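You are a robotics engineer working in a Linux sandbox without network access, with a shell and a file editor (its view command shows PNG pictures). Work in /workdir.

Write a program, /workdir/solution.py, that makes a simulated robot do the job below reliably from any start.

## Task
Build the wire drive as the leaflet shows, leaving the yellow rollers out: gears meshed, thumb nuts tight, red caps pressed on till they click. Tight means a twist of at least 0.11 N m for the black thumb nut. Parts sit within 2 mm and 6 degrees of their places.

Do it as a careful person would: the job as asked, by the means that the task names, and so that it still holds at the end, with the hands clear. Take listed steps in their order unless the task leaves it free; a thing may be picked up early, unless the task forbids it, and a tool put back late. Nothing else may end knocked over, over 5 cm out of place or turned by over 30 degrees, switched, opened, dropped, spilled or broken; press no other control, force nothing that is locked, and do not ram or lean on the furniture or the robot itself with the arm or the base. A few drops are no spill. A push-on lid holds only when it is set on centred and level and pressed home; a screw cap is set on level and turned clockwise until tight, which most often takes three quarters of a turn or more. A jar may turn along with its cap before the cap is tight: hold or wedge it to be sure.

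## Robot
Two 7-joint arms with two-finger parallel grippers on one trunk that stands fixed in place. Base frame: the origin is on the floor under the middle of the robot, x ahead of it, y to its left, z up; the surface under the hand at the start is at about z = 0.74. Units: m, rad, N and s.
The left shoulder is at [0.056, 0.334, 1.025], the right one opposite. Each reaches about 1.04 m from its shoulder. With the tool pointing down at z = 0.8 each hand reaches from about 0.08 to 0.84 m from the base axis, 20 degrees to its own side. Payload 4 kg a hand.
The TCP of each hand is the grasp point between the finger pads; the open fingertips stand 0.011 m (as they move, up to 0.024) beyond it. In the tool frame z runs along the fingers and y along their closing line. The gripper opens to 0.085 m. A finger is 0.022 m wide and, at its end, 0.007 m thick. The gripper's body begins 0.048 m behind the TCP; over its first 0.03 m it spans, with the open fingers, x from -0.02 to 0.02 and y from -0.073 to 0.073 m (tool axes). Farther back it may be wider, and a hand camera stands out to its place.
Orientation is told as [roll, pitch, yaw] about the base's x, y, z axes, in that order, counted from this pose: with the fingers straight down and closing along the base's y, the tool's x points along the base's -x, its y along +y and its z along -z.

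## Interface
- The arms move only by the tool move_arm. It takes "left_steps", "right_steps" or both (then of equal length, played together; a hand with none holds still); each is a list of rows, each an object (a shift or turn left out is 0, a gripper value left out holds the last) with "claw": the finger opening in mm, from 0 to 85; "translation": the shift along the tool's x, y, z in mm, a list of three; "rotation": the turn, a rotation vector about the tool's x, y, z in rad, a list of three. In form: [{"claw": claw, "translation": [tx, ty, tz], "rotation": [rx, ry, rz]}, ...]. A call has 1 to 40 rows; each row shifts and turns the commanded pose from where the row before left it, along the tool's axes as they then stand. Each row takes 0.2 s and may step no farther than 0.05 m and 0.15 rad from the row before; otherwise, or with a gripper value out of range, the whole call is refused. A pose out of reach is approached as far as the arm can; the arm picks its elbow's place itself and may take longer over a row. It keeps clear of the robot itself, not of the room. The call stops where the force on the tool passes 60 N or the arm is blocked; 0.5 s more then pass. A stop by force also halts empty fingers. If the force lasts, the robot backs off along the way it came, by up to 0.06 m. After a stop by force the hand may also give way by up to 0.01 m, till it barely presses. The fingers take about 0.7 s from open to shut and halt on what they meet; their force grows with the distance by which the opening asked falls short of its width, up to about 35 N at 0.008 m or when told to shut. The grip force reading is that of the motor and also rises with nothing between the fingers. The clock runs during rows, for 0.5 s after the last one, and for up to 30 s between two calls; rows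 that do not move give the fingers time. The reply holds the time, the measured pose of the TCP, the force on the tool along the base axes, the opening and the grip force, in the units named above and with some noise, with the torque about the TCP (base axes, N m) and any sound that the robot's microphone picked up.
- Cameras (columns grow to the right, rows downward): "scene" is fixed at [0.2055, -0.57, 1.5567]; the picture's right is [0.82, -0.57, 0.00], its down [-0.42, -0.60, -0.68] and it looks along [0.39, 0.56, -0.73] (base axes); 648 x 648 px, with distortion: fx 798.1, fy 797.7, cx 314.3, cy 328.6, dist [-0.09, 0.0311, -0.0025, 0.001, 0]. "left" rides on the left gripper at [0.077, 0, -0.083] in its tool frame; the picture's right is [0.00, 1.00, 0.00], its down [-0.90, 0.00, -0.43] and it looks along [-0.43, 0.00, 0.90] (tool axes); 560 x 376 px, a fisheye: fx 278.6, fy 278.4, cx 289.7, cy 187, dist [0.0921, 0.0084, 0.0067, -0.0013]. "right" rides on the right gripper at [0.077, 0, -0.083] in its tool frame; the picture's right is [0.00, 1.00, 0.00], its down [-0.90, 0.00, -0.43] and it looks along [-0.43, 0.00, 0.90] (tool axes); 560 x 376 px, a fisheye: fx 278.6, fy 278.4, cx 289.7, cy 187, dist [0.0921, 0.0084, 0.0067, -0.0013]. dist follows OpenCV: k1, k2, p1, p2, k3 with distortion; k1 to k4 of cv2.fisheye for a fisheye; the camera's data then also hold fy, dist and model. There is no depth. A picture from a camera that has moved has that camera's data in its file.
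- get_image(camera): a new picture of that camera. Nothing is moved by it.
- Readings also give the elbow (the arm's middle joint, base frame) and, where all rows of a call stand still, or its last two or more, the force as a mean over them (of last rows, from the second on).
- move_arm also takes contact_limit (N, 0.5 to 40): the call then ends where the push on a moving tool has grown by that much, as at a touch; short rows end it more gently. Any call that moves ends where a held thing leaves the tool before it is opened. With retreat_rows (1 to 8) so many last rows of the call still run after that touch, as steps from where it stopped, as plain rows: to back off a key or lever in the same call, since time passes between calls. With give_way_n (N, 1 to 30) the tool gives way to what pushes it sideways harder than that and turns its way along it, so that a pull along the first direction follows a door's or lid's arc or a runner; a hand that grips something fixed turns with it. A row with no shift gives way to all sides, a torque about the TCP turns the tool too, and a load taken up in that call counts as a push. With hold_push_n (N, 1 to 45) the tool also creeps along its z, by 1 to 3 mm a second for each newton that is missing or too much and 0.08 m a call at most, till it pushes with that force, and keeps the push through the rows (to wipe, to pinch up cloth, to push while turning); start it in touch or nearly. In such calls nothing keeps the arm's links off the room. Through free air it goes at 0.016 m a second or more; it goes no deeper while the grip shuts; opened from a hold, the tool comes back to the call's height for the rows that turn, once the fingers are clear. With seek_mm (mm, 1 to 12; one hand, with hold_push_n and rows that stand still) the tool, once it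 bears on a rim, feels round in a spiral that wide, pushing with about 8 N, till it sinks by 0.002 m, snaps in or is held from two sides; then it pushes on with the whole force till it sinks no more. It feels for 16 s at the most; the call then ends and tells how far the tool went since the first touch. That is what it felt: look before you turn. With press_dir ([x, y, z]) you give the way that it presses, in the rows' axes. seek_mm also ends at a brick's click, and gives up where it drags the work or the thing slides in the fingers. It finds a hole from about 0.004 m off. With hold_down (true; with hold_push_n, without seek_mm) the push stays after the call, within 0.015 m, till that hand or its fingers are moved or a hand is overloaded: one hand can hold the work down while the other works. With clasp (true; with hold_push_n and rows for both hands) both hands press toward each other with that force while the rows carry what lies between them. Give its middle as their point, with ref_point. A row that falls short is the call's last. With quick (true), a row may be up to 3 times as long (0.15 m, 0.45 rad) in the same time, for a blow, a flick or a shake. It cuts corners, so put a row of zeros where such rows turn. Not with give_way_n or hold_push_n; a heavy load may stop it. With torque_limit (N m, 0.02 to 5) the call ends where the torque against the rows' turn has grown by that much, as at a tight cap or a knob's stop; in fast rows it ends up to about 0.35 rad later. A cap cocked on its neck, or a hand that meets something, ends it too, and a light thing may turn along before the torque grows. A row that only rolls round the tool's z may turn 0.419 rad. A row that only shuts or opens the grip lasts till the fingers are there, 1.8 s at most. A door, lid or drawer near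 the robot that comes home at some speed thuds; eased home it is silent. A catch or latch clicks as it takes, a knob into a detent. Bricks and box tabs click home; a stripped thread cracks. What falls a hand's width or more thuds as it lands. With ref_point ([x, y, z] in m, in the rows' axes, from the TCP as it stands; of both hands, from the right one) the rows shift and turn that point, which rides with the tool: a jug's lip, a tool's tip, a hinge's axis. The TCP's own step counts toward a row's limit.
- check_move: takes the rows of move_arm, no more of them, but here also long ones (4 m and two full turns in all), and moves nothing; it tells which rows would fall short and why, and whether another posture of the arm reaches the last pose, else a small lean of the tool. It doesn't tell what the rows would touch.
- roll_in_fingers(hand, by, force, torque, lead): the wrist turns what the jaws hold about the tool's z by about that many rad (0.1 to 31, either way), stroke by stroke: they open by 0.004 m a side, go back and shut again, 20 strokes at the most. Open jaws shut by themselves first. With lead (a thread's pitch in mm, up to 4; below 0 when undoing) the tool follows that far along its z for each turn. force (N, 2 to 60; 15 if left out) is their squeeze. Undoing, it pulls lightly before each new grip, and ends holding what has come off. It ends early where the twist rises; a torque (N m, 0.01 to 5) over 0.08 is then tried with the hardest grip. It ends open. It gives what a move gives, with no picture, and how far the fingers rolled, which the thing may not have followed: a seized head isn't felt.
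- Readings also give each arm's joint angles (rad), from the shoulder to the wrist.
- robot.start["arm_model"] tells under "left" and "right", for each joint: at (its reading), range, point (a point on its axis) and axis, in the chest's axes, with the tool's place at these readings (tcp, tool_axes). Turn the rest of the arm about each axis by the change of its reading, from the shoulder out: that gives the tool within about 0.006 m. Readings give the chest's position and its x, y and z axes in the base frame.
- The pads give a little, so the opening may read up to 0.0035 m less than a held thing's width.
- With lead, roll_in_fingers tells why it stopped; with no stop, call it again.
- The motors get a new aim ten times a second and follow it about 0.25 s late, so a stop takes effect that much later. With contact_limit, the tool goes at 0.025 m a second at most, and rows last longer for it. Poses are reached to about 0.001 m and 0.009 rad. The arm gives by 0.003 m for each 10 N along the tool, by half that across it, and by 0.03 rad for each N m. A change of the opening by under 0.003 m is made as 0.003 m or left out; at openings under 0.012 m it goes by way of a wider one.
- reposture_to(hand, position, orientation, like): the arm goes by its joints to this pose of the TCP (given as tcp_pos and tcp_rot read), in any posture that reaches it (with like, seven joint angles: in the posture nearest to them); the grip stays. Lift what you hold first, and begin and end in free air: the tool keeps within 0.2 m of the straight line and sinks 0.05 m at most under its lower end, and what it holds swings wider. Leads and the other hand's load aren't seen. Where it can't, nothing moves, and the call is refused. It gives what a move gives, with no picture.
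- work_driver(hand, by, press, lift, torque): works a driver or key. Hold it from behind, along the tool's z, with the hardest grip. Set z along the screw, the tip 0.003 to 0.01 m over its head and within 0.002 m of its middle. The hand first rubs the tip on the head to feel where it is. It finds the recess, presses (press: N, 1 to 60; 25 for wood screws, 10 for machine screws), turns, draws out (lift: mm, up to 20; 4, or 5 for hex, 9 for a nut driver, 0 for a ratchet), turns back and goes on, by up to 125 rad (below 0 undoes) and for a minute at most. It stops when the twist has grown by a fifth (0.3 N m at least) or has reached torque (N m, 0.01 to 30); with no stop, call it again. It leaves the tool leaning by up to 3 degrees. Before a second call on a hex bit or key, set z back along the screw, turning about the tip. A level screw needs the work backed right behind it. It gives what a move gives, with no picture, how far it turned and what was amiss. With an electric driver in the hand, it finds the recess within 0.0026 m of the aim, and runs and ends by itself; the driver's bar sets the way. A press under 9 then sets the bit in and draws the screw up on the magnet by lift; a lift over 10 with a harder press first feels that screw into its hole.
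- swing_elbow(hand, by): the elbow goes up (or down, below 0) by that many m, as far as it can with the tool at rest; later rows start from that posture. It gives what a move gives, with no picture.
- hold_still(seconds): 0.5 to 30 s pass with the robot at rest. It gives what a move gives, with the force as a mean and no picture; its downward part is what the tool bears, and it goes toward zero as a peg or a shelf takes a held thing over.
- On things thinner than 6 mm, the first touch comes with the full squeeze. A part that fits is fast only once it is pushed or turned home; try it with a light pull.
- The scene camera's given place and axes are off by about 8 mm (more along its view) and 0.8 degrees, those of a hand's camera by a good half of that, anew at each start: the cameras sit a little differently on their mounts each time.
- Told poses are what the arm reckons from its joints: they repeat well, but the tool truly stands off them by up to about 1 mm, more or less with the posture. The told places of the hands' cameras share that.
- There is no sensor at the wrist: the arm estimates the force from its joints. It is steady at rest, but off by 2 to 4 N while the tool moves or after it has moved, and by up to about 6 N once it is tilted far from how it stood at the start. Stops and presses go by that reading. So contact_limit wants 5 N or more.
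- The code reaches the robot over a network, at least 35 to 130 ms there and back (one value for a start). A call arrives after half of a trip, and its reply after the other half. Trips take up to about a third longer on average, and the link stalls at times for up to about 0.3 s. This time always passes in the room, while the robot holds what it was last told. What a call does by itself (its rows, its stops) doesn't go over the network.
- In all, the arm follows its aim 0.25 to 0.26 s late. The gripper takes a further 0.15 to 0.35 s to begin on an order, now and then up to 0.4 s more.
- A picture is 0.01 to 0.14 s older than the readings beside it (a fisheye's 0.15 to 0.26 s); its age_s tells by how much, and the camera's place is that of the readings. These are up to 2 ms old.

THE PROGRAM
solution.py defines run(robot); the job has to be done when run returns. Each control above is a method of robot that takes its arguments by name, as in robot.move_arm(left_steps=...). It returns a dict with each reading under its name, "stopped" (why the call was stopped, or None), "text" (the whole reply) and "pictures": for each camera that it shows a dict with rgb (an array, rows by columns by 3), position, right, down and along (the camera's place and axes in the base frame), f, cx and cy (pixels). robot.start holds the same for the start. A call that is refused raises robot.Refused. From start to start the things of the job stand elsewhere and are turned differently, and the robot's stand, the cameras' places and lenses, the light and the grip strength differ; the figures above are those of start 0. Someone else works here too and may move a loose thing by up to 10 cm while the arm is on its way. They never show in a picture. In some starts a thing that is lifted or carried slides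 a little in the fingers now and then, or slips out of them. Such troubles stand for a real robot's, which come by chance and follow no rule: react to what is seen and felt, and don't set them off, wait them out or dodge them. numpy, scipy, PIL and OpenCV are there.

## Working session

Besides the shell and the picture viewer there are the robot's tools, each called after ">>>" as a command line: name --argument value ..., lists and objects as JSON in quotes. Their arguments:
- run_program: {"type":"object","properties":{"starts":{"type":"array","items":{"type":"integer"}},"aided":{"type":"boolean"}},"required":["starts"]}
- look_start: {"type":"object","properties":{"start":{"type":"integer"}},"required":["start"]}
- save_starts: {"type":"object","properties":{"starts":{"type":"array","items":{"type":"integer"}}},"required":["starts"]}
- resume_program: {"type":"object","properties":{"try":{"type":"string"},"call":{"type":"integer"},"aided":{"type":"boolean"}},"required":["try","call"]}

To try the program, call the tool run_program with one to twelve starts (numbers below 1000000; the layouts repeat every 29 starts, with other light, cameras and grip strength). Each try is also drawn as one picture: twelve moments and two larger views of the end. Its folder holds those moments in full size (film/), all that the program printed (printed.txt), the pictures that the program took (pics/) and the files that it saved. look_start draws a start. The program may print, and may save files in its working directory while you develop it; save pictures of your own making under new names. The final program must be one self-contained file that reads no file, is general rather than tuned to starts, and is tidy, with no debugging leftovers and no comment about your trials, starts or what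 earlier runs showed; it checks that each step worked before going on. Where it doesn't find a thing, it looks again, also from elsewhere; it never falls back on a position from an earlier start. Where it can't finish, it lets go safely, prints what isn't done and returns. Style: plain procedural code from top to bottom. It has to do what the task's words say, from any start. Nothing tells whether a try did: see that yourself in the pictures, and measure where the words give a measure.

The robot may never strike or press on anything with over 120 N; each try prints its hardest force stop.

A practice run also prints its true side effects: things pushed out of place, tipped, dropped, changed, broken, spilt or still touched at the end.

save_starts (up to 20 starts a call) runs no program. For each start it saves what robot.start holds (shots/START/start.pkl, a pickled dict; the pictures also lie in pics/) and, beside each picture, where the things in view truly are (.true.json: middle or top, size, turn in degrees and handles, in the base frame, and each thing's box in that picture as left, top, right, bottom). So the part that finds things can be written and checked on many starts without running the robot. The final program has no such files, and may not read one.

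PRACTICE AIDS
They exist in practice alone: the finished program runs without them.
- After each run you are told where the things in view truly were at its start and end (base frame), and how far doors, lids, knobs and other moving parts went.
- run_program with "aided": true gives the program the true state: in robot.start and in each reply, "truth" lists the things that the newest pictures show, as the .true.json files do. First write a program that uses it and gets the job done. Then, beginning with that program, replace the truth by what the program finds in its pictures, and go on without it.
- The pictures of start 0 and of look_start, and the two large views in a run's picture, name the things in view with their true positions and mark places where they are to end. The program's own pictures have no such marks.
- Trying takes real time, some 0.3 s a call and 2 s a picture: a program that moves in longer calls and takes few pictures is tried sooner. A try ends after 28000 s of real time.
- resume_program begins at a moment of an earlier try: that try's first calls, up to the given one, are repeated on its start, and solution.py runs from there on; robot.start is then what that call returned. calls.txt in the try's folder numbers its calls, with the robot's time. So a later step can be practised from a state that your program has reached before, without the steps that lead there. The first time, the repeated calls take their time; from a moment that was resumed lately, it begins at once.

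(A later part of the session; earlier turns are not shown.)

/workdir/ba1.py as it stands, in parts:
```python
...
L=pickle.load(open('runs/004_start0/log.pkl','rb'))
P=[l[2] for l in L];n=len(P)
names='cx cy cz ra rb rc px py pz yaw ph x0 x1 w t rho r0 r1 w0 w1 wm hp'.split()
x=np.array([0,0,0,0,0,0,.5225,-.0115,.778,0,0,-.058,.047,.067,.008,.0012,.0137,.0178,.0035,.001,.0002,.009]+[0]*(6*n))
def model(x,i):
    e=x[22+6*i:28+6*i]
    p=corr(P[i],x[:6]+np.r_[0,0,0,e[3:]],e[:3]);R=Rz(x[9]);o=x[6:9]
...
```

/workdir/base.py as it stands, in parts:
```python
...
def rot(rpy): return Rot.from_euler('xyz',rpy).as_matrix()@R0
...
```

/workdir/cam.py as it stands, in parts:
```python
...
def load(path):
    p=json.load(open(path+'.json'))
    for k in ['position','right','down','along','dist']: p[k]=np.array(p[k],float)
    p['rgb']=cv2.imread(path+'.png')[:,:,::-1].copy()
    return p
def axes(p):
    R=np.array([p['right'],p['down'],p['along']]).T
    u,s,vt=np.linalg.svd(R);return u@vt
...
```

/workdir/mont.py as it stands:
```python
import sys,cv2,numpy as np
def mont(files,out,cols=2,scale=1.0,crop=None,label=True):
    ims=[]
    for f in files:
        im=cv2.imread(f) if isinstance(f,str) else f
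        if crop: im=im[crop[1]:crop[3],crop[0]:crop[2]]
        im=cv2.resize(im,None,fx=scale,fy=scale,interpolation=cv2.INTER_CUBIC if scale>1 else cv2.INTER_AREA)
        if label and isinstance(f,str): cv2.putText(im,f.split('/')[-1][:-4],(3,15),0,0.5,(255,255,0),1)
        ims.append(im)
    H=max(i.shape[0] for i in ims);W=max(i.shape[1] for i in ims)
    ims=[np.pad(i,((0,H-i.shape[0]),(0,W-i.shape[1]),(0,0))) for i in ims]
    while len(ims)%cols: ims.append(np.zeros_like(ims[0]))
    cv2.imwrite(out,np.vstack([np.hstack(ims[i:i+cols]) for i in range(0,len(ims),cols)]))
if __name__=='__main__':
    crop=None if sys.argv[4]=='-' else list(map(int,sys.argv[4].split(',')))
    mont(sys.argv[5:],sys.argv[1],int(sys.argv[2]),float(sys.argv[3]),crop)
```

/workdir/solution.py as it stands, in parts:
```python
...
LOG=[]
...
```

```bash
cd /workdir; cut -c1-210 $(ls -d runs/* | tail -1)/printed.txt | head -62
```

```text
asked [0.45 0.45 1.08] [0 0 0] -> left 1.4 [0.4495, 0.4506, 1.0797] [-0.005, 0.0, 0.0] F [-0.6, -0.9, -0.9] T [0.14, -0.13, -0.07] w 0.0852 0.0 None {}
asked [ 0.52 -0.01  0.9 ] [0 0 0] -> right 3.4 [0.5197, -0.0096, 0.9002] [-0.001, 0.002, 0.0] F [-0.1, -0.3, -0.3] T [-0.19, 0.07, -0.07] w 0.0852 0.1 None {}
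step [0, 0, 0] 1 0 moved [-0.5 -0.5 -0.3] [0.002, 0.0, 0.0] [0.6, -0.1, -0.7] 4.2 None
step [0, 0, 0] 1 0 moved [ 0.  -0.1 -0.1] [0.002, 0.0, 0.0] [0.7, -0.2, -0.6] 4.9 None
step [0, 0, 0] 1 0 moved [0. 0. 0.] [0.002, 0.0, 0.0] [0.6, 0.0, -0.7] 5.7 None
step [0.3, 0, 0] 1 0 moved [0. 0. 0.] [0.002, 0.0, 0.0] [0.7, 0.1, -0.7] 6.5 None
step [0.3, 0, 0] 1 0 moved [ 1.4  0.4 -0.1] [0.002, 0.0, 0.0] [0.5, -0.1, -0.9] 7.3 None
step [0.3, 0, 0] 1 0 moved [0.  0.  0.1] [0.002, 0.0, 0.0] [0.5, -0.3, -0.9] 8.1 None
step [0.3, 0, 0] 1 0 moved [0. 0. 0.] [0.002, 0.0, 0.0] [0.5, -0.1, -0.8] 8.8 None
step [-0.3, 0, 0] 1 0 moved [0. 0. 0.] [0.002, 0.0, 0.0] [0.5, 0.0, -0.9] 9.6 None
step [-0.3, 0, 0] 1 0 moved [0. 0. 0.] [0.002, 0.0, 0.0] [0.5, -0.2, -0.7] 10.4 None
step [-0.3, 0, 0] 1 0 moved [0. 0. 0.] [0.002, 0.0, 0.0] [0.4, -0.1, -0.7] 11.2 None
step [-0.3, 0, 0] 1 0 moved [-1.7 -0.1  0.4] [0.002, 0.0, 0.0] [0.9, 0.4, -1.7] 12.0 None
step [0, 0.3, 0] 1 0 moved [ 0.1 -0.1 -0.1] [0.002, 0.0, 0.0] [0.9, 0.3, -1.7] 12.8 None
step [0, 0.3, 0] 1 0 moved [ 0.5  0.8 -0.2] [0.002, 0.0, 0.0] [0.8, -0.9, -2.2] 13.6 None
step [0, 0.3, 0] 1 0 moved [0.  0.  0.1] [0.002, 0.0, 0.0] [0.9, -0.9, -2.1] 14.3 None
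step [0, 0.3, 0] 1 0 moved [0. 0. 0.] [0.002, 0.0, 0.0] [0.6, -1.0, -2.1] 15.1 None
step [0, -0.3, 0] 1 0 moved [0. 0. 0.] [0.002, 0.0, 0.0] [0.7, -0.7, -2.2] 15.9 None
step [0, -0.3, 0] 1 0 moved [0. 0. 0.] [0.002, 0.0, 0.0] [0.7, -1.0, -2.1] 16.7 None
step [0, -0.3, 0] 1 0 moved [0. 0. 0.] [0.002, 0.0, 0.0] [0.8, -1.0, -2.2] 17.5 None
step [0, -0.3, 0] 1 0 moved [-0.4 -0.7 -0.3] [0.002, 0.0, 0.0] [0.9, -0.1, -2.8] 18.2 None
step [0, 0, -5] 1 0 moved [ 0.2  0.1 -5.4] [0.002, 0.002, 0.0] [1.0, -0.7, -2.0] 19.0 None
step [0, 0, -5] 1 0 moved [ 0.2  0.2 -4.3] [0.0, 0.002, 0.0] [1.7, 0.2, -0.7] 19.8 None
step [0, 0, -5] 1 0 moved [-0.4 -0.2 -5.1] [0.0, 0.0, 0.0] [0.8, -0.9, -0.8] 20.6 None
step [0, 0, 5] 1 0 moved [ 0.8 -0.9  5.6] [0.002, 0.0, 0.0] [0.9, -0.9, -2.6] 21.4 None
step [0, 0, 5] 1 0 moved [0.  1.1 4.9] [0.002, 0.0, 0.0] [0.6, -0.6, -0.9] 22.2 None
step [0, 0, 5] 1 0 moved [-0.3 -0.6  4.6] [0.002, 0.0, 0.0] [0.9, -0.6, -1.9] 23.0 None
step [1, 0, 0] 1 0 moved [1.6 0.4 0.1] [0.002, 0.002, 0.0] [0.0, -0.1, -1.1] 23.8 None
step [-1, 0, 0] 1 0 moved [-1.6 -0.2 -0.1] [0.002, 0.0, 0.0] [1.2, 0.4, 0.1] 24.6 None
step [1, 0, 0] 1 0 moved [ 1.  -0.9  0. ] [0.002, 0.0, 0.0] [0.8, -0.6, -0.2] 25.3 None
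step [-1, 0, 0] 1 0 moved [-0.9  1.  -0.1] [0.002, 0.0, 0.0] [0.9, -0.6, -0.3] 26.1 None
step [0, 0, -20] 1 0 moved [ -0.3  -0.3 -19.9] [0.0, 0.0, 0.0] [0.5, -0.3, 0.0] 27.1 None
step [0, 0, 0] 1 0 moved [0.  0.  0.1] [0.002, 0.0, 0.0] [0.6, -0.1, 0.3] 27.9 None
step [0, 0, 0] 1 4 moved [0.1 0.  0. ] [0.002, 0.0, 0.0] [0.7, -0.2, 0.2] 29.4 None
step [0, 0, 20] 1 0 moved [-0.2  0.4 20.1] [0.002, 0.0, 0.0] [0.9, 0.2, -1.9] 30.2 None
step [0, 0, 0] 1 0 moved [ 0.1 -0.1 -0.3] [0.002, 0.0, 0.0] [0.9, 0.3, -1.9] 31.0 None
step [0, 0, 0] 1 4 moved [0. 0. 0.] [0.002, 0.0, 0.0] [0.9, 0.3, -1.9] 32.6 None
step [0, 20, 0] 1 0 moved [ 0.6 19.3 -0.1] [0.0, 0.0, -0.002] [-0.4, -0.9, -1.5] 33.4 None
step [0, 0, 0] 1 0 moved [-0.5  0.2  0.1] [0.002, 0.0, 0.0] [-0.3, -1.2, -0.8] 34.2 None
step [0, 0, 0] 1 4 moved [0. 0. 0.] [0.002, 0.0, 0.0] [-0.1, -1.2, -0.9] 35.7 None
step [0, -20, 0] 1 0 moved [ -0.5 -19.7   0.1] [0.002, 0.0, 0.0] [0.0, -1.1, -0.1] 36.7 None
step [0, 0, 0] 1 0 moved [ 0.1  0.1 -0.3] [0.002, 0.0, 0.0] [0.0, -1.1, 0.1] 37.5 None
step [0, 0, 0] 1 4 moved [0.  0.1 0.1] [0.002, 0.0, 0.0] [-0.2, -1.1, 0.1] 39.0 None
step [20, 0, 0] 1 0 moved [20.9 -0.5  0.8] [0.002, 0.002, 0.0] [-1.3, -0.8, -0.4] 39.8 None
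step [0, 0, 0] 1 0 moved [-0.3 -0.1 -0.3] [0.002, 0.0, 0.0] [-0.9, -1.1, -0.4] 40.6 None
step [0, 0, 0] 1 4 moved [0. 0. 0.] [0.002, 0.0, 0.0] [-1.0, -1.1, -0.5] 42.2 None
step [-20, 0, 0] 1 0 moved [-20.5   0.4  -0.5] [0.002, -0.002, 0.0] [1.0, 0.3, 0.8] 43.0 None
step [0, 0, 0] 1 0 moved [ 0.  -0.1 -0.3] [0.002, 0.0, 0.0] [0.8, 0.2, 0.5] 43.8 None
step [0, 0, 0] 1 4 moved [0.1 0.  0.1] [0.002, 0.0, 0.0] [0.7, 0.2, 0.5] 45.4 None
step [0, 0, -20] 10 0 moved [ -0.2   0.  -20.3] [0.0, 0.0, 0.0] [0.0, -1.4, -1.5] 47.9 None
step [0, 0, 20] 10 0 moved [ 0.2  0.2 20.7] [0.002, 0.0, 0.0] [-0.3, -0.6, -2.0] 50.5 None
step [0, 20, 0] 10 0 moved [ 0.2 20.  -0.1] [0.0, 0.0, 0.0] [-0.3, -2.6, -0.3] 53.1 None
step [0, -20, 0] 10 0 moved [  0.2 -20.1  -0.3] [0.002, 0.0, 0.0] [2.1, 0.6, -0.6] 55.7 None
step [20, 0, 0] 10 0 moved [20.1  0.4  0.3] [0.002, 0.002, 0.0] [-0.4, -0.9, -0.4] 58.3 None
step [-20, 0, 0] 10 0 moved [-20.2   0.1  -0.4] [0.002, 0.0, 0.0] [1.6, -1.0, -1.0] 60.9 None
step [0, 0, -20] 10 0 moved [  0.   -0.3 -19.9] [0.0, 0.0, 0.0] [0.7, 0.8, -0.6] 63.5 None
step [0, 0, 20] 10 0 moved [-0.1 -0.1 20.4] [0.002, 0.0, 0.0] [-1.6, -1.7, -2.4] 66.0 None
right 66.8 [0.5195, -0.01, 0.8999] [0.002, 0.0, 0.0] F [-1.5, -1.8, -2.4] T [0.16, -0.14, -0.15] w 0.0852 0.0 None {}
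right 68.1 [0.5195, -0.01, 0.8999] [0.002, 0.0, 0.0] F [-1.5, -1.7, -2.5] T [0.16, -0.15, -0.16] w 0.0604 0.1 None {}
right 69.4 [0.5195, -0.01, 0.8999] [0.002, 0.0, 0.0] F [-1.6, -1.6, -2.4] T [0.14, -0.16, -0.15] w 0.0444 0.0 None {}
right 70.7 [0.5195, -0.01, 0.8999] [0.002, 0.0, 0.0] F [-1.6, -1.8, -2.6] T [0.16, -0.16, -0.17] w 0.0364 0.1 None {}
right 71.9 [0.5195, -0.01, 0.8999] [0.002, 0.0, 0.0] F [-1.5, -1.6, -2.6] T [0.14, -0.14, -0.16] w 0.0244 0.0 None {}
```

```bash
cd /workdir; cut -c1-210 $(ls -d runs/* | tail -1)/printed.txt | sed -n 63,72p; python3 - <<'E'
import pickle,numpy as np
np.set_printoptions(suppress=True,linewidth=200)
from cam import *
from base import rot
from scipy.spatial.transform import Rotation as Rot
L=pickle.load(open('runs/004_start0/log.pkl','rb'))+pickle.load(open('runs/005_start0/log.pkl','rb'))[:3]
M=None
for h,S,p in L:
    R=rot(S[h+'_tcp_rot']);m=R.T@axes(p)
    if M is None: M=m
    d=(p['position']-S[h+'_tcp_pos'])
    print(np.round(S[h+'_tcp_rot'],1),(d@R*1e3).round(2),((d-R@[.077,0,-.083])*1e3).round(2),(Rot.from_matrix(m@M.T).as_rotvec()*1e3).round(1))
E
```

```text
right 73.2 [0.5195, -0.01, 0.8999] [0.002, 0.0, 0.0] F [-1.5, -1.5, -2.5] T [0.12, -0.12, -0.15] w 0.0184 0.2 None {}
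right 74.5 [0.5195, -0.01, 0.8999] [0.002, 0.0, 0.0] F [-1.7, -1.7, -2.4] T [0.15, -0.17, -0.15] w 0.0124 0.1 None {}
right 75.6 [0.5195, -0.01, 0.8999] [0.002, 0.0, 0.0] F [-1.6, -1.7, -2.4] T [0.15, -0.15, -0.17] w 0.0 26.0 None {}
asked [0.4  0.03 0.9 ] [0 0 0] -> right 77.1 [0.4, 0.0298, 0.9] [0.0, -0.003, 0.0] F [1.8, -1.9, -1.4] T [0.08, 0.33, -0.1] w 0.0 26.0 None {}
asked [0.4   0.03  0.775] [0 0 0] -> right 78.5 [0.3989, 0.0296, 0.7747] [-0.002, 0.004, 0.002] F [-3.2, -2.3, -0.8] T [0.17, -0.47, 0.02] w 0.0 26.0 None {}
step [0, 0, -15] 15 0 moved [  0.5   0.2 -11. ] [-0.002, 0.004, 0.0] [-0.7, -2.1, 0.2] 82.0 stopped in row 15 (right hand): the force on the tool changed by as much as was asked; the commanded pose now lies on 
right 82.0 [0.3994, 0.0298, 0.7637] [-0.002, 0.004, 0.0] F [-0.7, -2.1, 0.2] T [0.04, -0.01, 0.0] w 0.0 25.5 stopped in row 15 (right hand): the force on the tool changed by as much as was asked; the commanded 
step [0, 0, 0] 1 3 moved [0.1 0.1 0. ] [-0.002, 0.004, 0.0] [-0.9, -2.0, 0.2] 83.4 None
right 83.4 [0.3995, 0.0299, 0.7637] [-0.002, 0.004, 0.0] F [-0.9, -2.0, 0.2] T [0.05, -0.04, 0.0] w 0.0 25.9 None {'arm_model': {'left': {'at': [-0.76794, 0.44523, -1.26728, 1.51041, 0.42412, 1.49697, 2.63876],
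step [0, 0, -1] 1 3 moved [-0.1  0.   0. ] [-0.002, 0.002, 0.0] [-1.4, -2.5, 2.5] 84.8 None
[0. 0. 0.] [ 77.6    0.97 -83.4 ] [-0.6   0.97  0.4 ] [0. 0. 0.]
[-0.  -0.6  0. ] [ 77.66   0.92 -83.69] [-0.93  0.92  0.2 ] [-1.5  0.2 -0.3]
[ 0.  -0.9 -0. ] [ 77.01   0.81 -83.53] [-0.42  0.81  0.32] [-1.5 -0.8 -0.3]
[ 0.  -0.   0.8] [ 76.41   1.22 -83.35] [-0.45  1.27  0.35] [-1.  -0.2  1.2]
[ 0.  -0.6  0.8] [ 76.54   1.39 -82.73] [-0.62  1.35  0.04] [-2.3  0.5 -0.1]
[-0.  -0.9  0.8] [ 76.47   1.23 -83.01] [-0.66  1.09  0.41] [-1.9  0.2  1. ]
[0.  0.  1.6] [ 75.87   0.68 -83.35] [-0.68  1.13  0.35] [-1.2 -0.3 -0.7]
[-0.  -0.6  1.6] [ 76.09   0.54 -82.31] [-0.54  1.14 -0.06] [-2.5 -0.2  1. ]
[ 0.  -0.9  1.6] [ 76.36   0.87 -82.3 ] [-0.87  0.94  0.07] [-2.2 -0.4  0.9]
[0.  0.  2.4] [ 75.68  -0.43 -83.  ] [-0.68  1.21  0.  ] [-2.5 -0.9  0.7]
[-0.  -0.6  2.4] [ 75.65  -0.32 -82.62] [-0.76  1.13  0.44] [-3.5 -0.4  0.5]
[ 0.  -0.   3.1] [ 76.43  -0.82 -83.35] [-0.57  0.82  0.35] [-1.3 -2.   0.3]
[ 0.  -0.6 -3.1] [ 76.31  -1.09 -82.77] [-0.71  1.08  0.19] [-1.1 -2.2  1.7]
[0. 0. 2.] [ 75.65  -0.14 -83.  ] [-0.44  1.28  0.  ] [-1.5 -1.  -0.3]
[0. 0. 1.] [ 76.68   1.15 -83.  ] [-0.8   0.89  0.  ] [-0.9 -0.6  0.3]
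[-0.  0.  0.] [ 77.42   0.98 -83.42] [-0.42  0.99  0.42] [-1.2 -0.6  0.9]
[ 0.  -0.6 -0. ] [ 77.26   1.04 -83.45] [-0.46  1.04  0.23] [-1.4 -0.7  0. ]
[-0.  -0.9  0. ] [ 77.21   1.13 -83.61] [-0.61  1.13  0.21] [-3.  -0.4  0.2]
[-0.   0.  -0.8] [ 78.12   0.26 -83.37] [-0.59  0.98  0.37] [-0.  -0.4  1.2]
[ 0.  -0.6 -0.8] [ 77.76   0.4  -83.7 ] [-0.43  1.01  0.15] [-0.9 -2.5  1. ]
[ 0.  -0.9 -0.8] [ 77.49   0.41 -83.95] [-0.43  1.04  0.21] [-2.1 -1.1  0.9]
[ 0.  -0.  -1.6] [ 77.78  -0.99 -83.12] [-1.    0.77  0.11] [-1.2 -2.2  0. ]
[ 0.  -0.6 -1.6] [ 77.8   -0.86 -83.72] [-0.86  1.06  0.14] [-1.7 -2.1  0.2]
[-0.  -0.9 -1.6] [ 77.85  -0.41 -83.61] [-0.41  1.01 -0.25] [-2.4 -1.3  0.3]
[-0.  -0.  -2.2] [ 77.36  -1.42 -83.19] [-0.94  1.13  0.19] [-1.1 -1.9 -0.4]
[ 0.  -0.6 -2.2] [ 77.26  -1.23 -83.43] [-0.73  1.09  0.21] [-1.1 -2.8  0. ]
[0. 0. 0.] [ 77.6    1.07 -83.3 ] [-0.6   1.07  0.3 ] [ 0.2  0.1 -0.2]
[0. 0. 0.] [ 77.6    1.07 -83.3 ] [-0.6   1.07  0.3 ] [ 0.2 -0.  -0.2]
[0. 0. 0.] [ 77.7    1.07 -83.3 ] [-0.7   1.07  0.3 ] [ 0.2 -0.  -0.2]
```

```bash
cd /workdir; python3 - <<'E'
s=open('/workdir/ba1.py').read()
s+="\nE=x[22:].reshape(-1,6)*1e3;print('rms',E.std(0))\n"
open('/workdir/ba1.py','w').write(s)
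s=s.replace("P=[l[2] for l in L];n=len(P)","""P=[l[2] for l in L];n=len(P)
from base import rot
for h,S,p in L:
    R=rot(S[h+'_tcp_rot']);p['position']=S[h+'_tcp_pos']+R@[.077,0,-.083]
""").replace("ba1.pkl","ba1t.pkl")
open('/workdir/ba1t.py','w').write(s)
E
(python3 ba1.py > o1.txt &  python3 ba1t.py > o2.txt; wait); grep -h -E "^6 med|rms" o1.txt o2.txt
```

```text
6 med 0.13941615776240462 {'cx': 4.69, 'cy': 3.59, 'cz': -10.76, 'ra': -4.56, 'rb': -1.83, 'rc': -4.29, 'px': 523.51, 'py': -8.22, 'pz': 786.19, 'yaw': 2.53, 'ph': -0.16, 'x0': -59.59, 'x1': 49.79, 'w': 69.78, 't': 9.55, 'rho': 3.86, 'r0': 13.64, 'r1': 17.72, 'w0': 2.74, 'w1': 0.91, 'wm': 0.8, 'hp': 8.06}
rms [0.17507346 0.23717106 0.24629666 1.04498181 1.08780299 0.63018728]
6 med 0.138848826142425 {'cx': 4.65, 'cy': 3.68, 'cz': -10.79, 'ra': -4.51, 'rb': -1.71, 'rc': -4.39, 'px': 524.15, 'py': -9.27, 'pz': 785.99, 'yaw': 2.69, 'ph': -0.18, 'x0': -59.6, 'x1': 49.83, 'w': 69.8, 't': 9.5, 'rho': 3.82, 'r0': 13.65, 'r1': 17.73, 'w0': 2.74, 'w1': 0.91, 'wm': 0.8, 'hp': 8.09}
rms [0.21312804 0.24985733 0.23170776 1.05722074 1.08166072 0.63065351]
```

```bash
cd /workdir; python3 - <<'E'
import pickle,numpy as np
L=pickle.load(open('runs/004_start0/log.pkl','rb'))
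for h,S,p in L:
    if abs(S[h+'_tcp_rot'][1])<.1: print(np.round(S[h+'_tcp_rot'],1),S['right_joint angles'],S['right_elbow'],[v for k,v in S.items() if 'right joints' in k])
L=pickle.load(open('runs/005_start0/log.pkl','rb'))
from mont import mont
mont([l[2]['rgb'][150:,100:480,::-1].copy() for l in L],'v/a.png',4,1.3)
for s in range(0,29,4):
    d=pickle.load(open(f'shots/{s}/start.pkl','rb'));print(d['left_joint angles'],d['right_joint angles'])
E
```

```text
[0. 0. 0.] [0.293, 0.953, -0.579, 1.182, 0.51, 1.145, 2.26] [0.388, -0.2379, 1.2711] [[6.109, -1.047]]
[ 0.  -0.   0.8] [0.333, 0.984, -0.642, 1.145, 0.565, 1.18, 2.976] [0.3921, -0.2221, 1.261] [[6.283, -0.175]]
[0.  0.  1.6] [0.941, 0.895, 0.548, 1.255, 2.672, -1.121, 1.213] [0.2602, -0.067, 1.285] [[4.538, -2.094]]
[0.  0.  2.4] [0.953, 0.806, 0.476, 1.424, 2.74, -1.009, 2.012] [0.242, -0.085, 1.314] [[5.585, -1.222]]
[ 0.  -0.   3.1] [0.853, 0.733, 0.335, 1.536, 2.859, -0.922, 2.714] [0.251, -0.1211, 1.336] [[6.283, -0.349]]
[0. 0. 2.] [1.002, 0.867, 0.607, 1.34, 2.628, -1.091, 1.682] [0.24, -0.061, 1.294] [[5.061, -1.571]]
[0. 0. 1.] [0.998, 0.99, 0.808, 1.189, 2.447, -1.234, 0.794] [0.2579, -0.036, 1.2519] [[4.014, -2.618]]
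[-0.  0.  0.] [0.998, 1.049, 1.011, 1.208, 2.285, -1.319, -0.042] [0.2659, -0.026, 1.23] [[3.142, -3.491]]
[-0.   0.  -0.8] [1.052, 1.065, 1.157, 1.351, 2.171, -1.337, -0.684] [0.252, -0.0119, 1.2239] [[2.443, -4.189]]
[ 0.  -0.  -1.6] [1.162, 1.103, 1.326, 1.506, 2.065, -1.377, -1.328] [0.2189, 0.013, 1.2091] [[1.745, -5.061]]
[-0.  -0.  -2.2] [1.194, 1.007, 1.204, 1.574, 2.169, -1.265, -2.019] [0.2011, 0.0001, 1.245] [[1.222, -5.76]]
[-0.768, 0.445, -1.267, 1.51, 0.424, 1.497, 2.639] [-0.093, 0.33, -0.747, 1.468, 0.222, 1.431, 2.484]
[0.67, 0.45, 1.14, 1.452, -0.41, 1.496, -2.683] [0.457, 0.424, -0.197, 1.388, 0.084, 1.34, 2.485]
[0.154, 0.272, -0.407, 1.34, 0.106, 1.55, 2.592] [-0.489, 0.545, -1.18, 1.408, 0.501, 1.513, 2.478]
[0.012, 0.527, -0.599, 1.306, 0.291, 1.395, 2.541] [-0.644, 0.571, -1.312, 1.517, 0.552, 1.478, 2.461]
[-0.058, 0.159, -0.463, 1.478, 0.07, 1.522, 2.737] [-0.314, 0.503, -0.93, 1.4, 0.401, 1.435, 2.534]
[0.215, 0.328, -0.421, 1.297, 0.133, 1.543, 2.522] [-0.237, 0.265, -0.824, 1.433, 0.194, 1.527, 2.564]
[0.6, 0.55, 1.037, 1.44, -0.473, 1.417, -2.7] [-0.096, 0.323, -0.745, 1.47, 0.22, 1.431, 2.492]
[-0.52, 0.464, -1.114, 1.379, 0.415, 1.548, 2.585] [0.099, 0.599, -0.613, 1.227, 0.335, 1.414, 2.461]
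```

View /workdir/v/a.png

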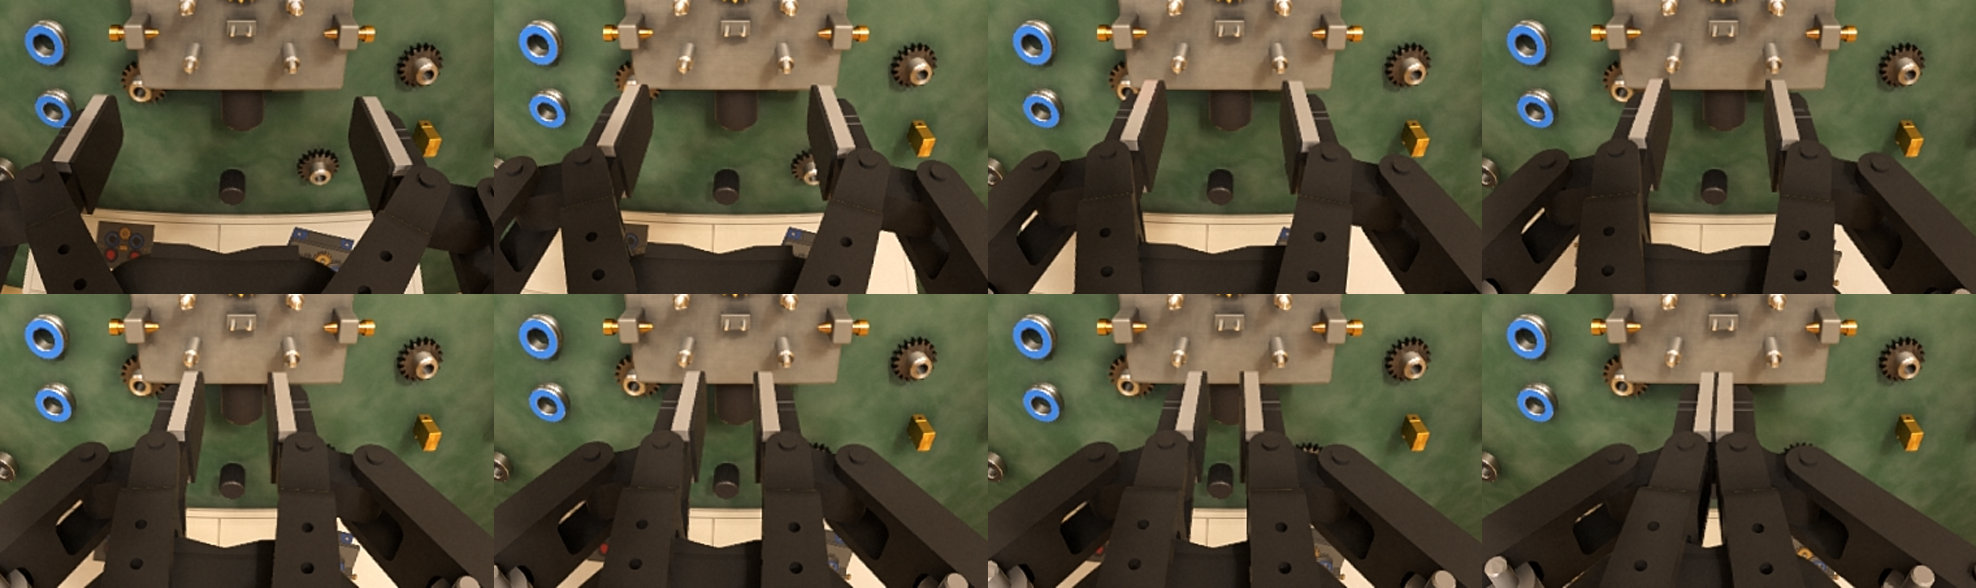

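```bash
cd /workdir; cat > truthlib.py <<'E'
import json,numpy as np
def truth(s):
    s%=29;T={}
    for c in ['scene','left','right']:
        for t in json.load(open(f'/workdir/shots/{s}/pics/000_{c}.true.json'))['things']:
            T[(t['name'],tuple(t['centre']))]=t
    y0=np.array(min(t['centre'][:2] for t in T.values() if 'yellow' in t['name']))-[0.475,-0.27]
    return [t for t in T.values() if t['name'].split()[-1] in('gear','roller','guide','nut','cap')],y0
E
python3 - <<'E'
from truthlib import *
SH={'L':np.array([.06,.33]),'R':np.array([.06,-.33])}
sz=set()
for s in range(29):
    T,o=truth(s);pl=o+[.524,-.009]
    for t in T: sz.add((t['name'],tuple(t['size'])))
    posts=pl+np.array([[.018,.03],[.018,-.03]])
    dp={h:np.linalg.norm(posts-SH[h],axis=1).max() for h in SH}
    out=[]
    for t in T:
        if 'yellow' in t['name']: continue
        d={h:np.linalg.norm(t['centre'][:2]-SH[h]) for h in SH}
        b=min(max(d[h],dp[h]) for h in SH)
        if b>0.69: out.append('%s L%.2f R%.2f'%(t['name'].split()[-1],d['L'],d['R']))
    print(s,pl.round(3),'L%.3f R%.3f'%(dp['L'],dp['R']),out)
print(sz)
E
```

```text
0 [ 0.524 -0.009] L0.607 R0.596 ['nut L0.73 R0.71']
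1 [0.574 0.091] L0.596 R0.697 ['roller L0.72 R0.80', 'cap L0.80 R0.71']
2 [ 0.574 -0.009] L0.647 R0.637 ['roller L0.89 R0.70', 'guide L0.71 R0.81', 'cap L0.72 R0.72']
3 [0.524 0.091] L0.552 R0.660 ['nut L0.70 R0.70']
4 [0.524 0.041] L0.578 R0.627 []
5 [0.574 0.041] L0.620 R0.666 ['nut L0.70 R0.80', 'cap L0.70 R0.91']
6 [ 0.574 -0.009] L0.647 R0.637 ['gear L0.70 R0.89', 'roller L0.72 R0.78', 'guide L0.73 R0.73']
7 [ 0.574 -0.009] L0.647 R0.637 ['cap L0.92 R0.76']
8 [ 0.524 -0.059] L0.639 R0.568 []
9 [ 0.624 -0.009] L0.689 R0.680 ['gear L0.78 R0.82']
10 [0.524 0.041] L0.578 R0.627 []
11 [ 0.524 -0.059] L0.639 R0.568 []
12 [ 0.574 -0.009] L0.647 R0.637 ['roller L0.93 R0.74', 'roller L0.79 R0.74']
13 [0.524 0.141] L0.529 R0.695 []
14 [ 0.524 -0.009] L0.607 R0.596 []
15 [ 0.574 -0.009] L0.647 R0.637 ['guide L0.74 R0.70', 'nut L0.73 R0.90']
16 [0.524 0.041] L0.578 R0.627 []
17 [ 0.574 -0.009] L0.647 R0.637 ['roller L0.75 R0.76', 'roller L0.80 R0.71', 'gear L0.71 R0.86']
18 [ 0.524 -0.059] L0.639 R0.568 []
19 [ 0.524 -0.059] L0.639 R0.568 []
20 [ 0.524 -0.059] L0.639 R0.568 []
21 [ 0.574 -0.009] L0.647 R0.637 []
22 [0.624 0.141] L0.622 R0.768 ['roller L0.75 R0.80', 'roller L0.74 R0.69', 'gear L0.69 R0.96', 'cap L0.78 R0.78']
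23 [ 0.524 -0.009] L0.607 R0.596 []
24 [0.524 0.041] L0.578 R0.627 []
25 [ 0.524 -0.059] L0.639 R0.568 []
26 [0.574 0.091] L0.596 R0.697 ['roller L0.82 R0.65', 'gear L0.73 R0.74', 'roller L0.77 R0.67']
27 [0.524 0.041] L0.578 R0.627 []
28 [0.624 0.041] L0.664 R0.707 ['roller L0.86 R0.68', 'roller L0.71 R0.80', 'gear L0.80 R0.73', 'roller L0.78 R0.78', 'guide L0.74 R0.86']
{('drive gear', (0.039, 0.039, 0.02)), ('red axle cap', (0.023, 0.023, 0.012)), ('plain black roller', (0.036, 0.036, 0.012)), ('black thumb nut', (0.024, 0.024, 0.026)), ('grooved blue roller', (0.036, 0.036, 0.012)), ('grooved yellow roller', (0.036, 0.036, 0.012)), ('brass wire guide', (0.02, 0.012, 0.028))}
```

```bash
cd /workdir; cat > exp_base.py <<'E'
import numpy as np, pickle, time
from scipy.spatial.transform import Rotation as Rot
R0=np.diag([-1.,1,-1])
def rot(rpy): return Rot.from_euler('xyz',rpy).as_matrix()@R0
S={};AIM={};LOG=[];G={}
def pose(h): return np.array(S[h+'_tcp_pos']),np.array(S[h+'_tcp_rot'])
def note(r,h=None,tag=''):
    S.update({k:v for k,v in r.items() if k!='pictures'})
    if h: print(tag,h[0],r['clock'],r[h+'_tcp_pos'],r[h+'_tcp_rot'],'F',r[h+'_ft_force'],'T',r[h+'_ft_torque'],'w',r[h+'_grip_width'],r[h+'_grip_force'],'q7',r[h+'_joint angles'][6],{k:(v if len(str(v))<300 else str(v)[:300]) for k,v in r.items() if not k.startswith(('left_','right_','chest','left j','right j','arm_')) and k not in('text','clock','stopped','pictures','truth')} or '',flush=True)
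    return r
def sync(h):
    p,e=pose(h)
    if h in AIM: e[2]+=2*np.pi*np.round((AIM[h][1][2]-e[2])/2/np.pi)
    AIM[h]=(p,e)
def go(h,p=None,rpy=None,claw=None,step=0.04,turn=0.14,tail=0,tag='',**kw):
    p0,e0=AIM[h]
    p=p0 if p is None else np.array(p,float);e=e0 if rpy is None else np.array(rpy,float)
    n=int(max(1,np.ceil(np.linalg.norm(p-p0)/step),np.ceil(np.linalg.norm(e-e0)/turn)))
    rows=[]
    for i in range(n):
        R=rot(e0+(e-e0)*i/n);R2=rot(e0+(e-e0)*(i+1)/n)
        row={'translation':list(R.T@(p-p0)/n*1000),'rotation':list(Rot.from_matrix(R.T@R2).as_rotvec())}
        if claw is not None: row['claw']=claw
        rows.append(row)
    rows+=[{}]*tail
    while rows:
        r=note(G['r'].move_arm(**{h+'_steps':rows[:40]},**kw),h,tag);rows=rows[40:]
        if r['stopped']: break
    AIM[h]=(p,e)
    if r['stopped'] or np.linalg.norm(pose(h)[0]-p)>0.002 or 'hold_push_n' in kw: sync(h)
    return r
def claw(h,w): return note(G['r'].move_arm(**{h+'_steps':[{'claw':w}]}),h,'claw')
def pic(h,tag=''):
    note(G['r'].hold_still(seconds=0.5))
    r=G['r'].get_image(camera=h)
    LOG.append((h,dict(S),r['pictures'][h],tag))
    return r['pictures'][h]
def tip(w): return 0.011-0.044+np.sqrt(0.0575**2-(w/2-0.0056)**2)
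def begin(robot):
    G['r']=robot;note(robot.start)
    for h in('left','right'): sync(h)
E
cat exp_base.py > solution.py; cat >> solution.py <<'E'
PL=np.array([.5241,-.0091,.786])
def pick(h,xy,z,w,yaw,lean=0):
    R=rot([0,lean,yaw]);p=np.array([*xy,z])-R@[0,0,tip(w)]
    go(h,[*AIM[h][0][:2],0.9]);go(h,[p[0],p[1],0.9],[0,lean,yaw],claw=w*1000+16)
    go(h,p+[0,0,.04],step=.02);pic(h,'above')
    go(h,p,step=.008);pic(h,'open');claw(h,0);pic(h,'shut');go(h,[p[0],p[1],.88],step=.02)
def hover(h,xy,z,w,yaw):
    p=PL+[*xy,z+tip(w)];go(h,[p[0],p[1],.88],[0,0,yaw]);go(h,p,step=.008);pic(h,'hover')
def down(h,z,w,lim=8):
    p=AIM[h][0].copy();p[2]=PL[2]+z+tip(w)
    r=go(h,p,step=.002,contact_limit=lim,tag='down');print('   tip height',(S[h+'_tcp_pos'][2]-tip(w)-PL[2])*1e3);return r
def gear(h,xy,to,yaw,yaw2):
    pick(h,xy,.750,.018,yaw);hover(h,to,.010+.033,.018,yaw2)
    down(h,.006,.018);pic(h,'down')
    for k in range(8):
        if S[h+'_tcp_pos'][2]-tip(.018)-PL[2]<.012: break
        e=AIM[h][1]+[0,0,.045];go(h,AIM[h][0]+[0,0,.0015],e);down(h,.006,.018)
    pic(h,'seated');claw(h,26);go(h,AIM[h][0]+[0,0,.04],step=.01);pic(h,'after')
def run(robot):
    begin(robot)
    try:
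        go('right',[.35,-.35,1.0],[0,0,-.5])
        gear('left',(.578,.137),(-.018,.03),0.3,0.3)
        gear('left',(.431,.276),(-.018,-.03),0.3,0.3)
        gear('left',(.686,.061),(.018,.03),0.3,0.3)
        go('left',[.35,.35,1.0],[0,0,.5])
        gear('right',(.593,-.091),(.018,-.03),-.5,-.3)
    finally: pickle.dump(LOG,open('log.pkl','wb'))
E
```

```text
(no output)
```

>>> run_program --starts '[0]' --aided true

```text
start 0: the program ran to its end; ended at 150 s after 124 calls; force stops 0; side effects: none; picture: runs/006_start0/film.png
truly, at the start (base frame, m): drive gear middle [0.686, 0.061, 0.75], turned -128.0 degrees; grooved blue roller middle [0.556, -0.17, 0.746], turned -15.0 degrees; drive gear middle [0.593, -0.091, 0.75], turned -74.0 degrees; grooved blue roller middle [0.622, -0.179, 0.746], turned 104.0 degrees; drive gear middle [0.578, 0.137, 0.75], turned 112.0 degrees; plain black roller middle [0.714, -0.274, 0.746], turned 148.0 degrees; drive gear middle [0.431, 0.276, 0.75], turned -129.0 degrees; plain black roller middle [0.368, -0.142, 0.746], turned 18.0 degrees; brass wire guide middle [0.648, 0.157, 0.754], turned -2.0 degrees; black thumb nut middle [0.643, 0.252, 0.753], turned 19.0 degrees; red axle cap middle [0.458, -0.132, 0.746], turned 65.0 degrees; black thumb nut middle [0.704, -0.02, 0.753], turned -7.0 degrees; red axle cap middle [0.422, -0.081, 0.746], turned -156.0 degrees; grooved yellow roller middle [0.475, -0.27, 0.746], turned -90.0 degrees; grooved yellow roller middle [0.543, -0.27, 0.746], turned -90.0 degrees
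truly, at the end (base frame, m): drive gear middle [0.543, 0.02, 0.796], turned -121.0 degrees; grooved blue roller middle [0.556, -0.17, 0.746], turned -15.0 degrees; drive gear middle [0.543, -0.04, 0.796], turned -56.0 degrees; grooved blue roller middle [0.622, -0.179, 0.746], turned 104.0 degrees; drive gear middle [0.507, 0.02, 0.796], turned 129.0 degrees; plain black roller middle [0.714, -0.274, 0.746], turned 148.0 degrees; drive gear middle [0.507, -0.04, 0.796], turned -130.0 degrees; plain black roller middle [0.368, -0.142, 0.746], turned 18.0 degrees; brass wire guide middle [0.648, 0.157, 0.754], turned -2.0 degrees; black thumb nut middle [0.643, 0.252, 0.753], turned 19.0 degrees; red axle cap middle [0.458, -0.132, 0.746], turned 65.0 degrees; black thumb nut middle [0.704, -0.02, 0.753], turned -7.0 degrees; red axle cap middle [0.422, -0.081, 0.746], turned -156.0 degrees; grooved yellow roller middle [0.543, -0.27, 0.746], turned -90.0 degrees; grooved yellow roller middle [0.475, -0.27, 0.746], turned -90.0 degrees; wire drive leaflet middle [0.856, -0.035, 0.873], turned -90.0 degrees
4 0.0 q7 2.635 
 r 116.7 [0.3497, -0.3503, 0.9004] [-0.004, 0.002, -0.497] F [-0.3, -0.8, -0.1] T [-0.02, 0.09, -0.08] w 0.0852 0.0 q7 2.545 
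 r 119.8 [0.5924, -0.0917, 0.9001] [-0.006, 0.003, -0.501] F [-1.1, -0.6, -0.7] T [-0.14, -0.16, -0.1] w 0.0344 0.2 q7 2.002 
 r 122.2 [0.5927, -0.0913, 0.814] [-0.006, 0.003, -0.501] F [-2.1, -2.5, -0.3] T [0.14, -0.23, -0.11] w 0.0344 0.1 q7 1.965 
 r 125.1 [0.592, -0.0905, 0.7733] [-0.007, 0.003, -0.501] F [0.8, 0.1, 2.4] T [-0.14, 0.13, -0.08] w 0.0344 0.0 q7 1.948 
claw r 127.5 [0.5927, -0.0915, 0.774] [-0.006, 0.004, -0.501] F [0.0, -0.6, 2.0] T [-0.14, -0.08, -0.11] w 0.0188 35.6 q7 1.948 
 r 130.4 [0.5926, -0.0911, 0.8791] [-0.006, 0.004, -0.501] F [0.4, -0.9, -1.4] T [-0.04, 0.23, -0.15] w 0.0188 34.8 q7 1.988 
 r 131.4 [0.5413, -0.0395, 0.8791] [-0.005, -0.002, -0.297] F [-1.1, -1.4, -1.5] T [-0.08, -0.08, -0.05] w 0.0188 34.9 q7 2.037 
 r 132.8 [0.5412, -0.0391, 0.8518] [-0.003, 0.002, -0.297] F [-0.1, -0.3, 0.5] T [-0.19, 0.01, -0.14] w 0.0188 34.1 q7 2.026 
down r 136.6 [0.5409, -0.0391, 0.8406] [-0.003, 0.004, -0.297] F [0.1, -0.9, 2.2] T [-0.16, 0.09, -0.06] w 0.0188 35.0 q7 2.019 {'stopped in row 10 (right hand)': "the force on the tool changed by as much as was asked; the commanded pose now lies on the row's line, as far along as the tool got"}
   tip height 30.20060975933625
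 r 138.5 [0.5411, -0.0389, 0.8422] [-0.004, 0.002, -0.256] F [0.3, -0.8, -0.5] T [-0.09, 0.16, -0.03] w 0.0188 34.5 q7 2.054 
down r 140.0 [0.5412, -0.0388, 0.8406] [-0.004, 0.002, -0.256] F [-0.2, -0.3, 1.0] T [-0.16, 0.18, -0.08] w 0.0188 35.4 q7 2.054 {'stopped in row 4 (right hand)': "the force on the tool changed by as much as was asked; the commanded pose now lies on the row's line, as far along as the tool got"}
   tip height 30.20060975933625
 r 140.8 [0.542, -0.0393, 0.8416] [-0.004, 0.002, -0.208] F [0.7, 0.0, -0.9] T [-0.22, 0.14, -0.09] w 0.0188 34.8 q7 2.096 
down r 144.3 [0.5432, -0.0393, 0.8201] [-0.002, 0.0, -0.211] F [4.6, 0.4, 0.3] T [-0.08, 0.27, -0.1] w 0.0188 34.9 q7 2.082 {'stopped in row 13 (right hand)': "the force on the tool changed by as much as was asked; the commanded pose now lies on the row's line, as far along as the tool got"}
   tip height 9.700609759336288
claw r 147.0 [0.5418, -0.0395, 0.8201] [-0.002, 0.0, -0.211] F [2.1, -1.5, 0.1] T [0.07, 0.46, -0.1] w 0.0256 0.2 q7 2.08 
 r 148.6 [0.5413, -0.0391, 0.8606] [0.0, 0.0, -0.211] F [0.3, -0.9, -2.6] T [0.05, 0.22, -0.17] w 0.0256 0.0 q7 2.098
```

```bash
cd /workdir; cat > show.py <<'E'
import pickle,sys,cv2,numpy as np
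from mont import mont
L=pickle.load(open(sys.argv[1]+'/log.pkl','rb'))
cols=int(sys.argv[2]);sc=float(sys.argv[3]);crop=None if sys.argv[4]=='-' else list(map(int,sys.argv[4].split(',')))
idx=[int(a) for a in sys.argv[5:]]
if not idx: print([(i,l[0][0],l[3]) for i,l in enumerate(L)]);sys.exit()
ims=[]
for i in idx:
    im=L[i][2]['rgb'][:,:,::-1]
    if crop: im=im[crop[1]:crop[3],crop[0]:crop[2]]
    im=cv2.resize(im,None,fx=sc,fy=sc,interpolation=cv2.INTER_CUBIC);cv2.putText(im,'%d %s'%(i,L[i][3]),(3,14),0,.5,(255,255,0));ims.append(im)
mont(ims,'v/a.png',cols)
E
grep -E "tip height|claw" runs/006_start0/printed.txt | cut -c1-140; python3 show.py runs/006_start0 3 1 - ; python3 show.py runs/006_start0 4 1.7 150,100,430,330 0 1 2 3 4 5 6 10 17 19 24 27
```

```text
claw l 12.9 [0.5781, 0.1371, 0.7742] [0.002, -0.002, 0.3] F [-0.8, -0.3, -0.7] T [0.04, -0.15, 0.01] w 0.0188 35.1 q7 1.948 
   tip height 16.100609759336248
   tip height 16.20060975933624
   tip height 16.500609759336204
   tip height 17.300609759336226
   tip height 16.300609759336226
   tip height 15.200609759336237
   tip height 9.800609759336275
claw l 42.8 [0.5065, 0.0206, 0.8202] [0.002, 0.0, 0.574] F [0.8, -0.3, -1.4] T [-0.15, 0.1, 0.07] w 0.026 0.0 q7 1.494 
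claw l 55.6 [0.4318, 0.2759, 0.7741] [0.003, 0.002, 0.3] F [-0.8, -1.4, -0.3] T [0.12, -0.16, 0.11] w 0.018 34.9 q7 1.901 
   tip height 9.900609759336266
claw l 72.1 [0.5071, -0.0391, 0.8201] [-0.001, -0.001, 0.293] F [-0.4, -1.1, 0.0] T [0.09, -0.22, -0.05] w 0.0264 0.0 q7 1.707 
claw l 84.7 [0.6854, 0.0616, 0.7739] [0.004, 0.005, 0.307] F [-0.5, -0.5, -1.4] T [-0.05, -0.13, 0.08] w 0.018 34.8 q7 2.159 
   tip height 15.000609759336259
   tip height 15.500609759336204
   tip height 15.90060975933627
   tip height 9.30060975933622
claw l 109.4 [0.542, 0.0205, 0.8197] [-0.002, 0.0, 0.438] F [-0.1, -1.0, -0.2] T [0.13, -0.16, 0.12] w 0.0264 0.0 q7 1.693 
claw r 127.5 [0.5927, -0.0915, 0.774] [-0.006, 0.004, -0.501] F [0.0, -0.6, 2.0] T [-0.14, -0.08, -0.11] w 0.0188 35.6 q7 1.948 
   tip height 30.20060975933625
   tip height 30.20060975933625
   tip height 9.700609759336288
claw r 147.0 [0.5418, -0.0395, 0.8201] [-0.002, 0.0, -0.211] F [2.1, -1.5, 0.1] T [0.07, 0.46, -0.1] w 0.0256 0.2 q7 2.08 
[(0, 'l', 'above'), (1, 'l', 'open'), (2, 'l', 'shut'), (3, 'l', 'hover'), (4, 'l', 'down'), (5, 'l', 'seated'), (6, 'l', 'after'), (7, 'l', 'above'), (8, 'l', 'open'), (9, 'l', 'shut'), (10, 'l', 'hover'), (11, 'l', 'down'), (12, 'l', 'seated'), (13, 'l', 'after'), (14, 'l', 'above'), (15, 'l', 'open'), (16, 'l', 'shut'), (17, 'l', 'hover'), (18, 'l', 'down'), (19, 'l', 'seated'), (20, 'l', 'after'), (21, 'r', 'above'), (22, 'r', 'open'), (23, 'r', 'shut'), (24, 'r', 'hover'), (25, 'r', 'down'), (26, 'r', 'seated'), (27, 'r', 'after')]
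```

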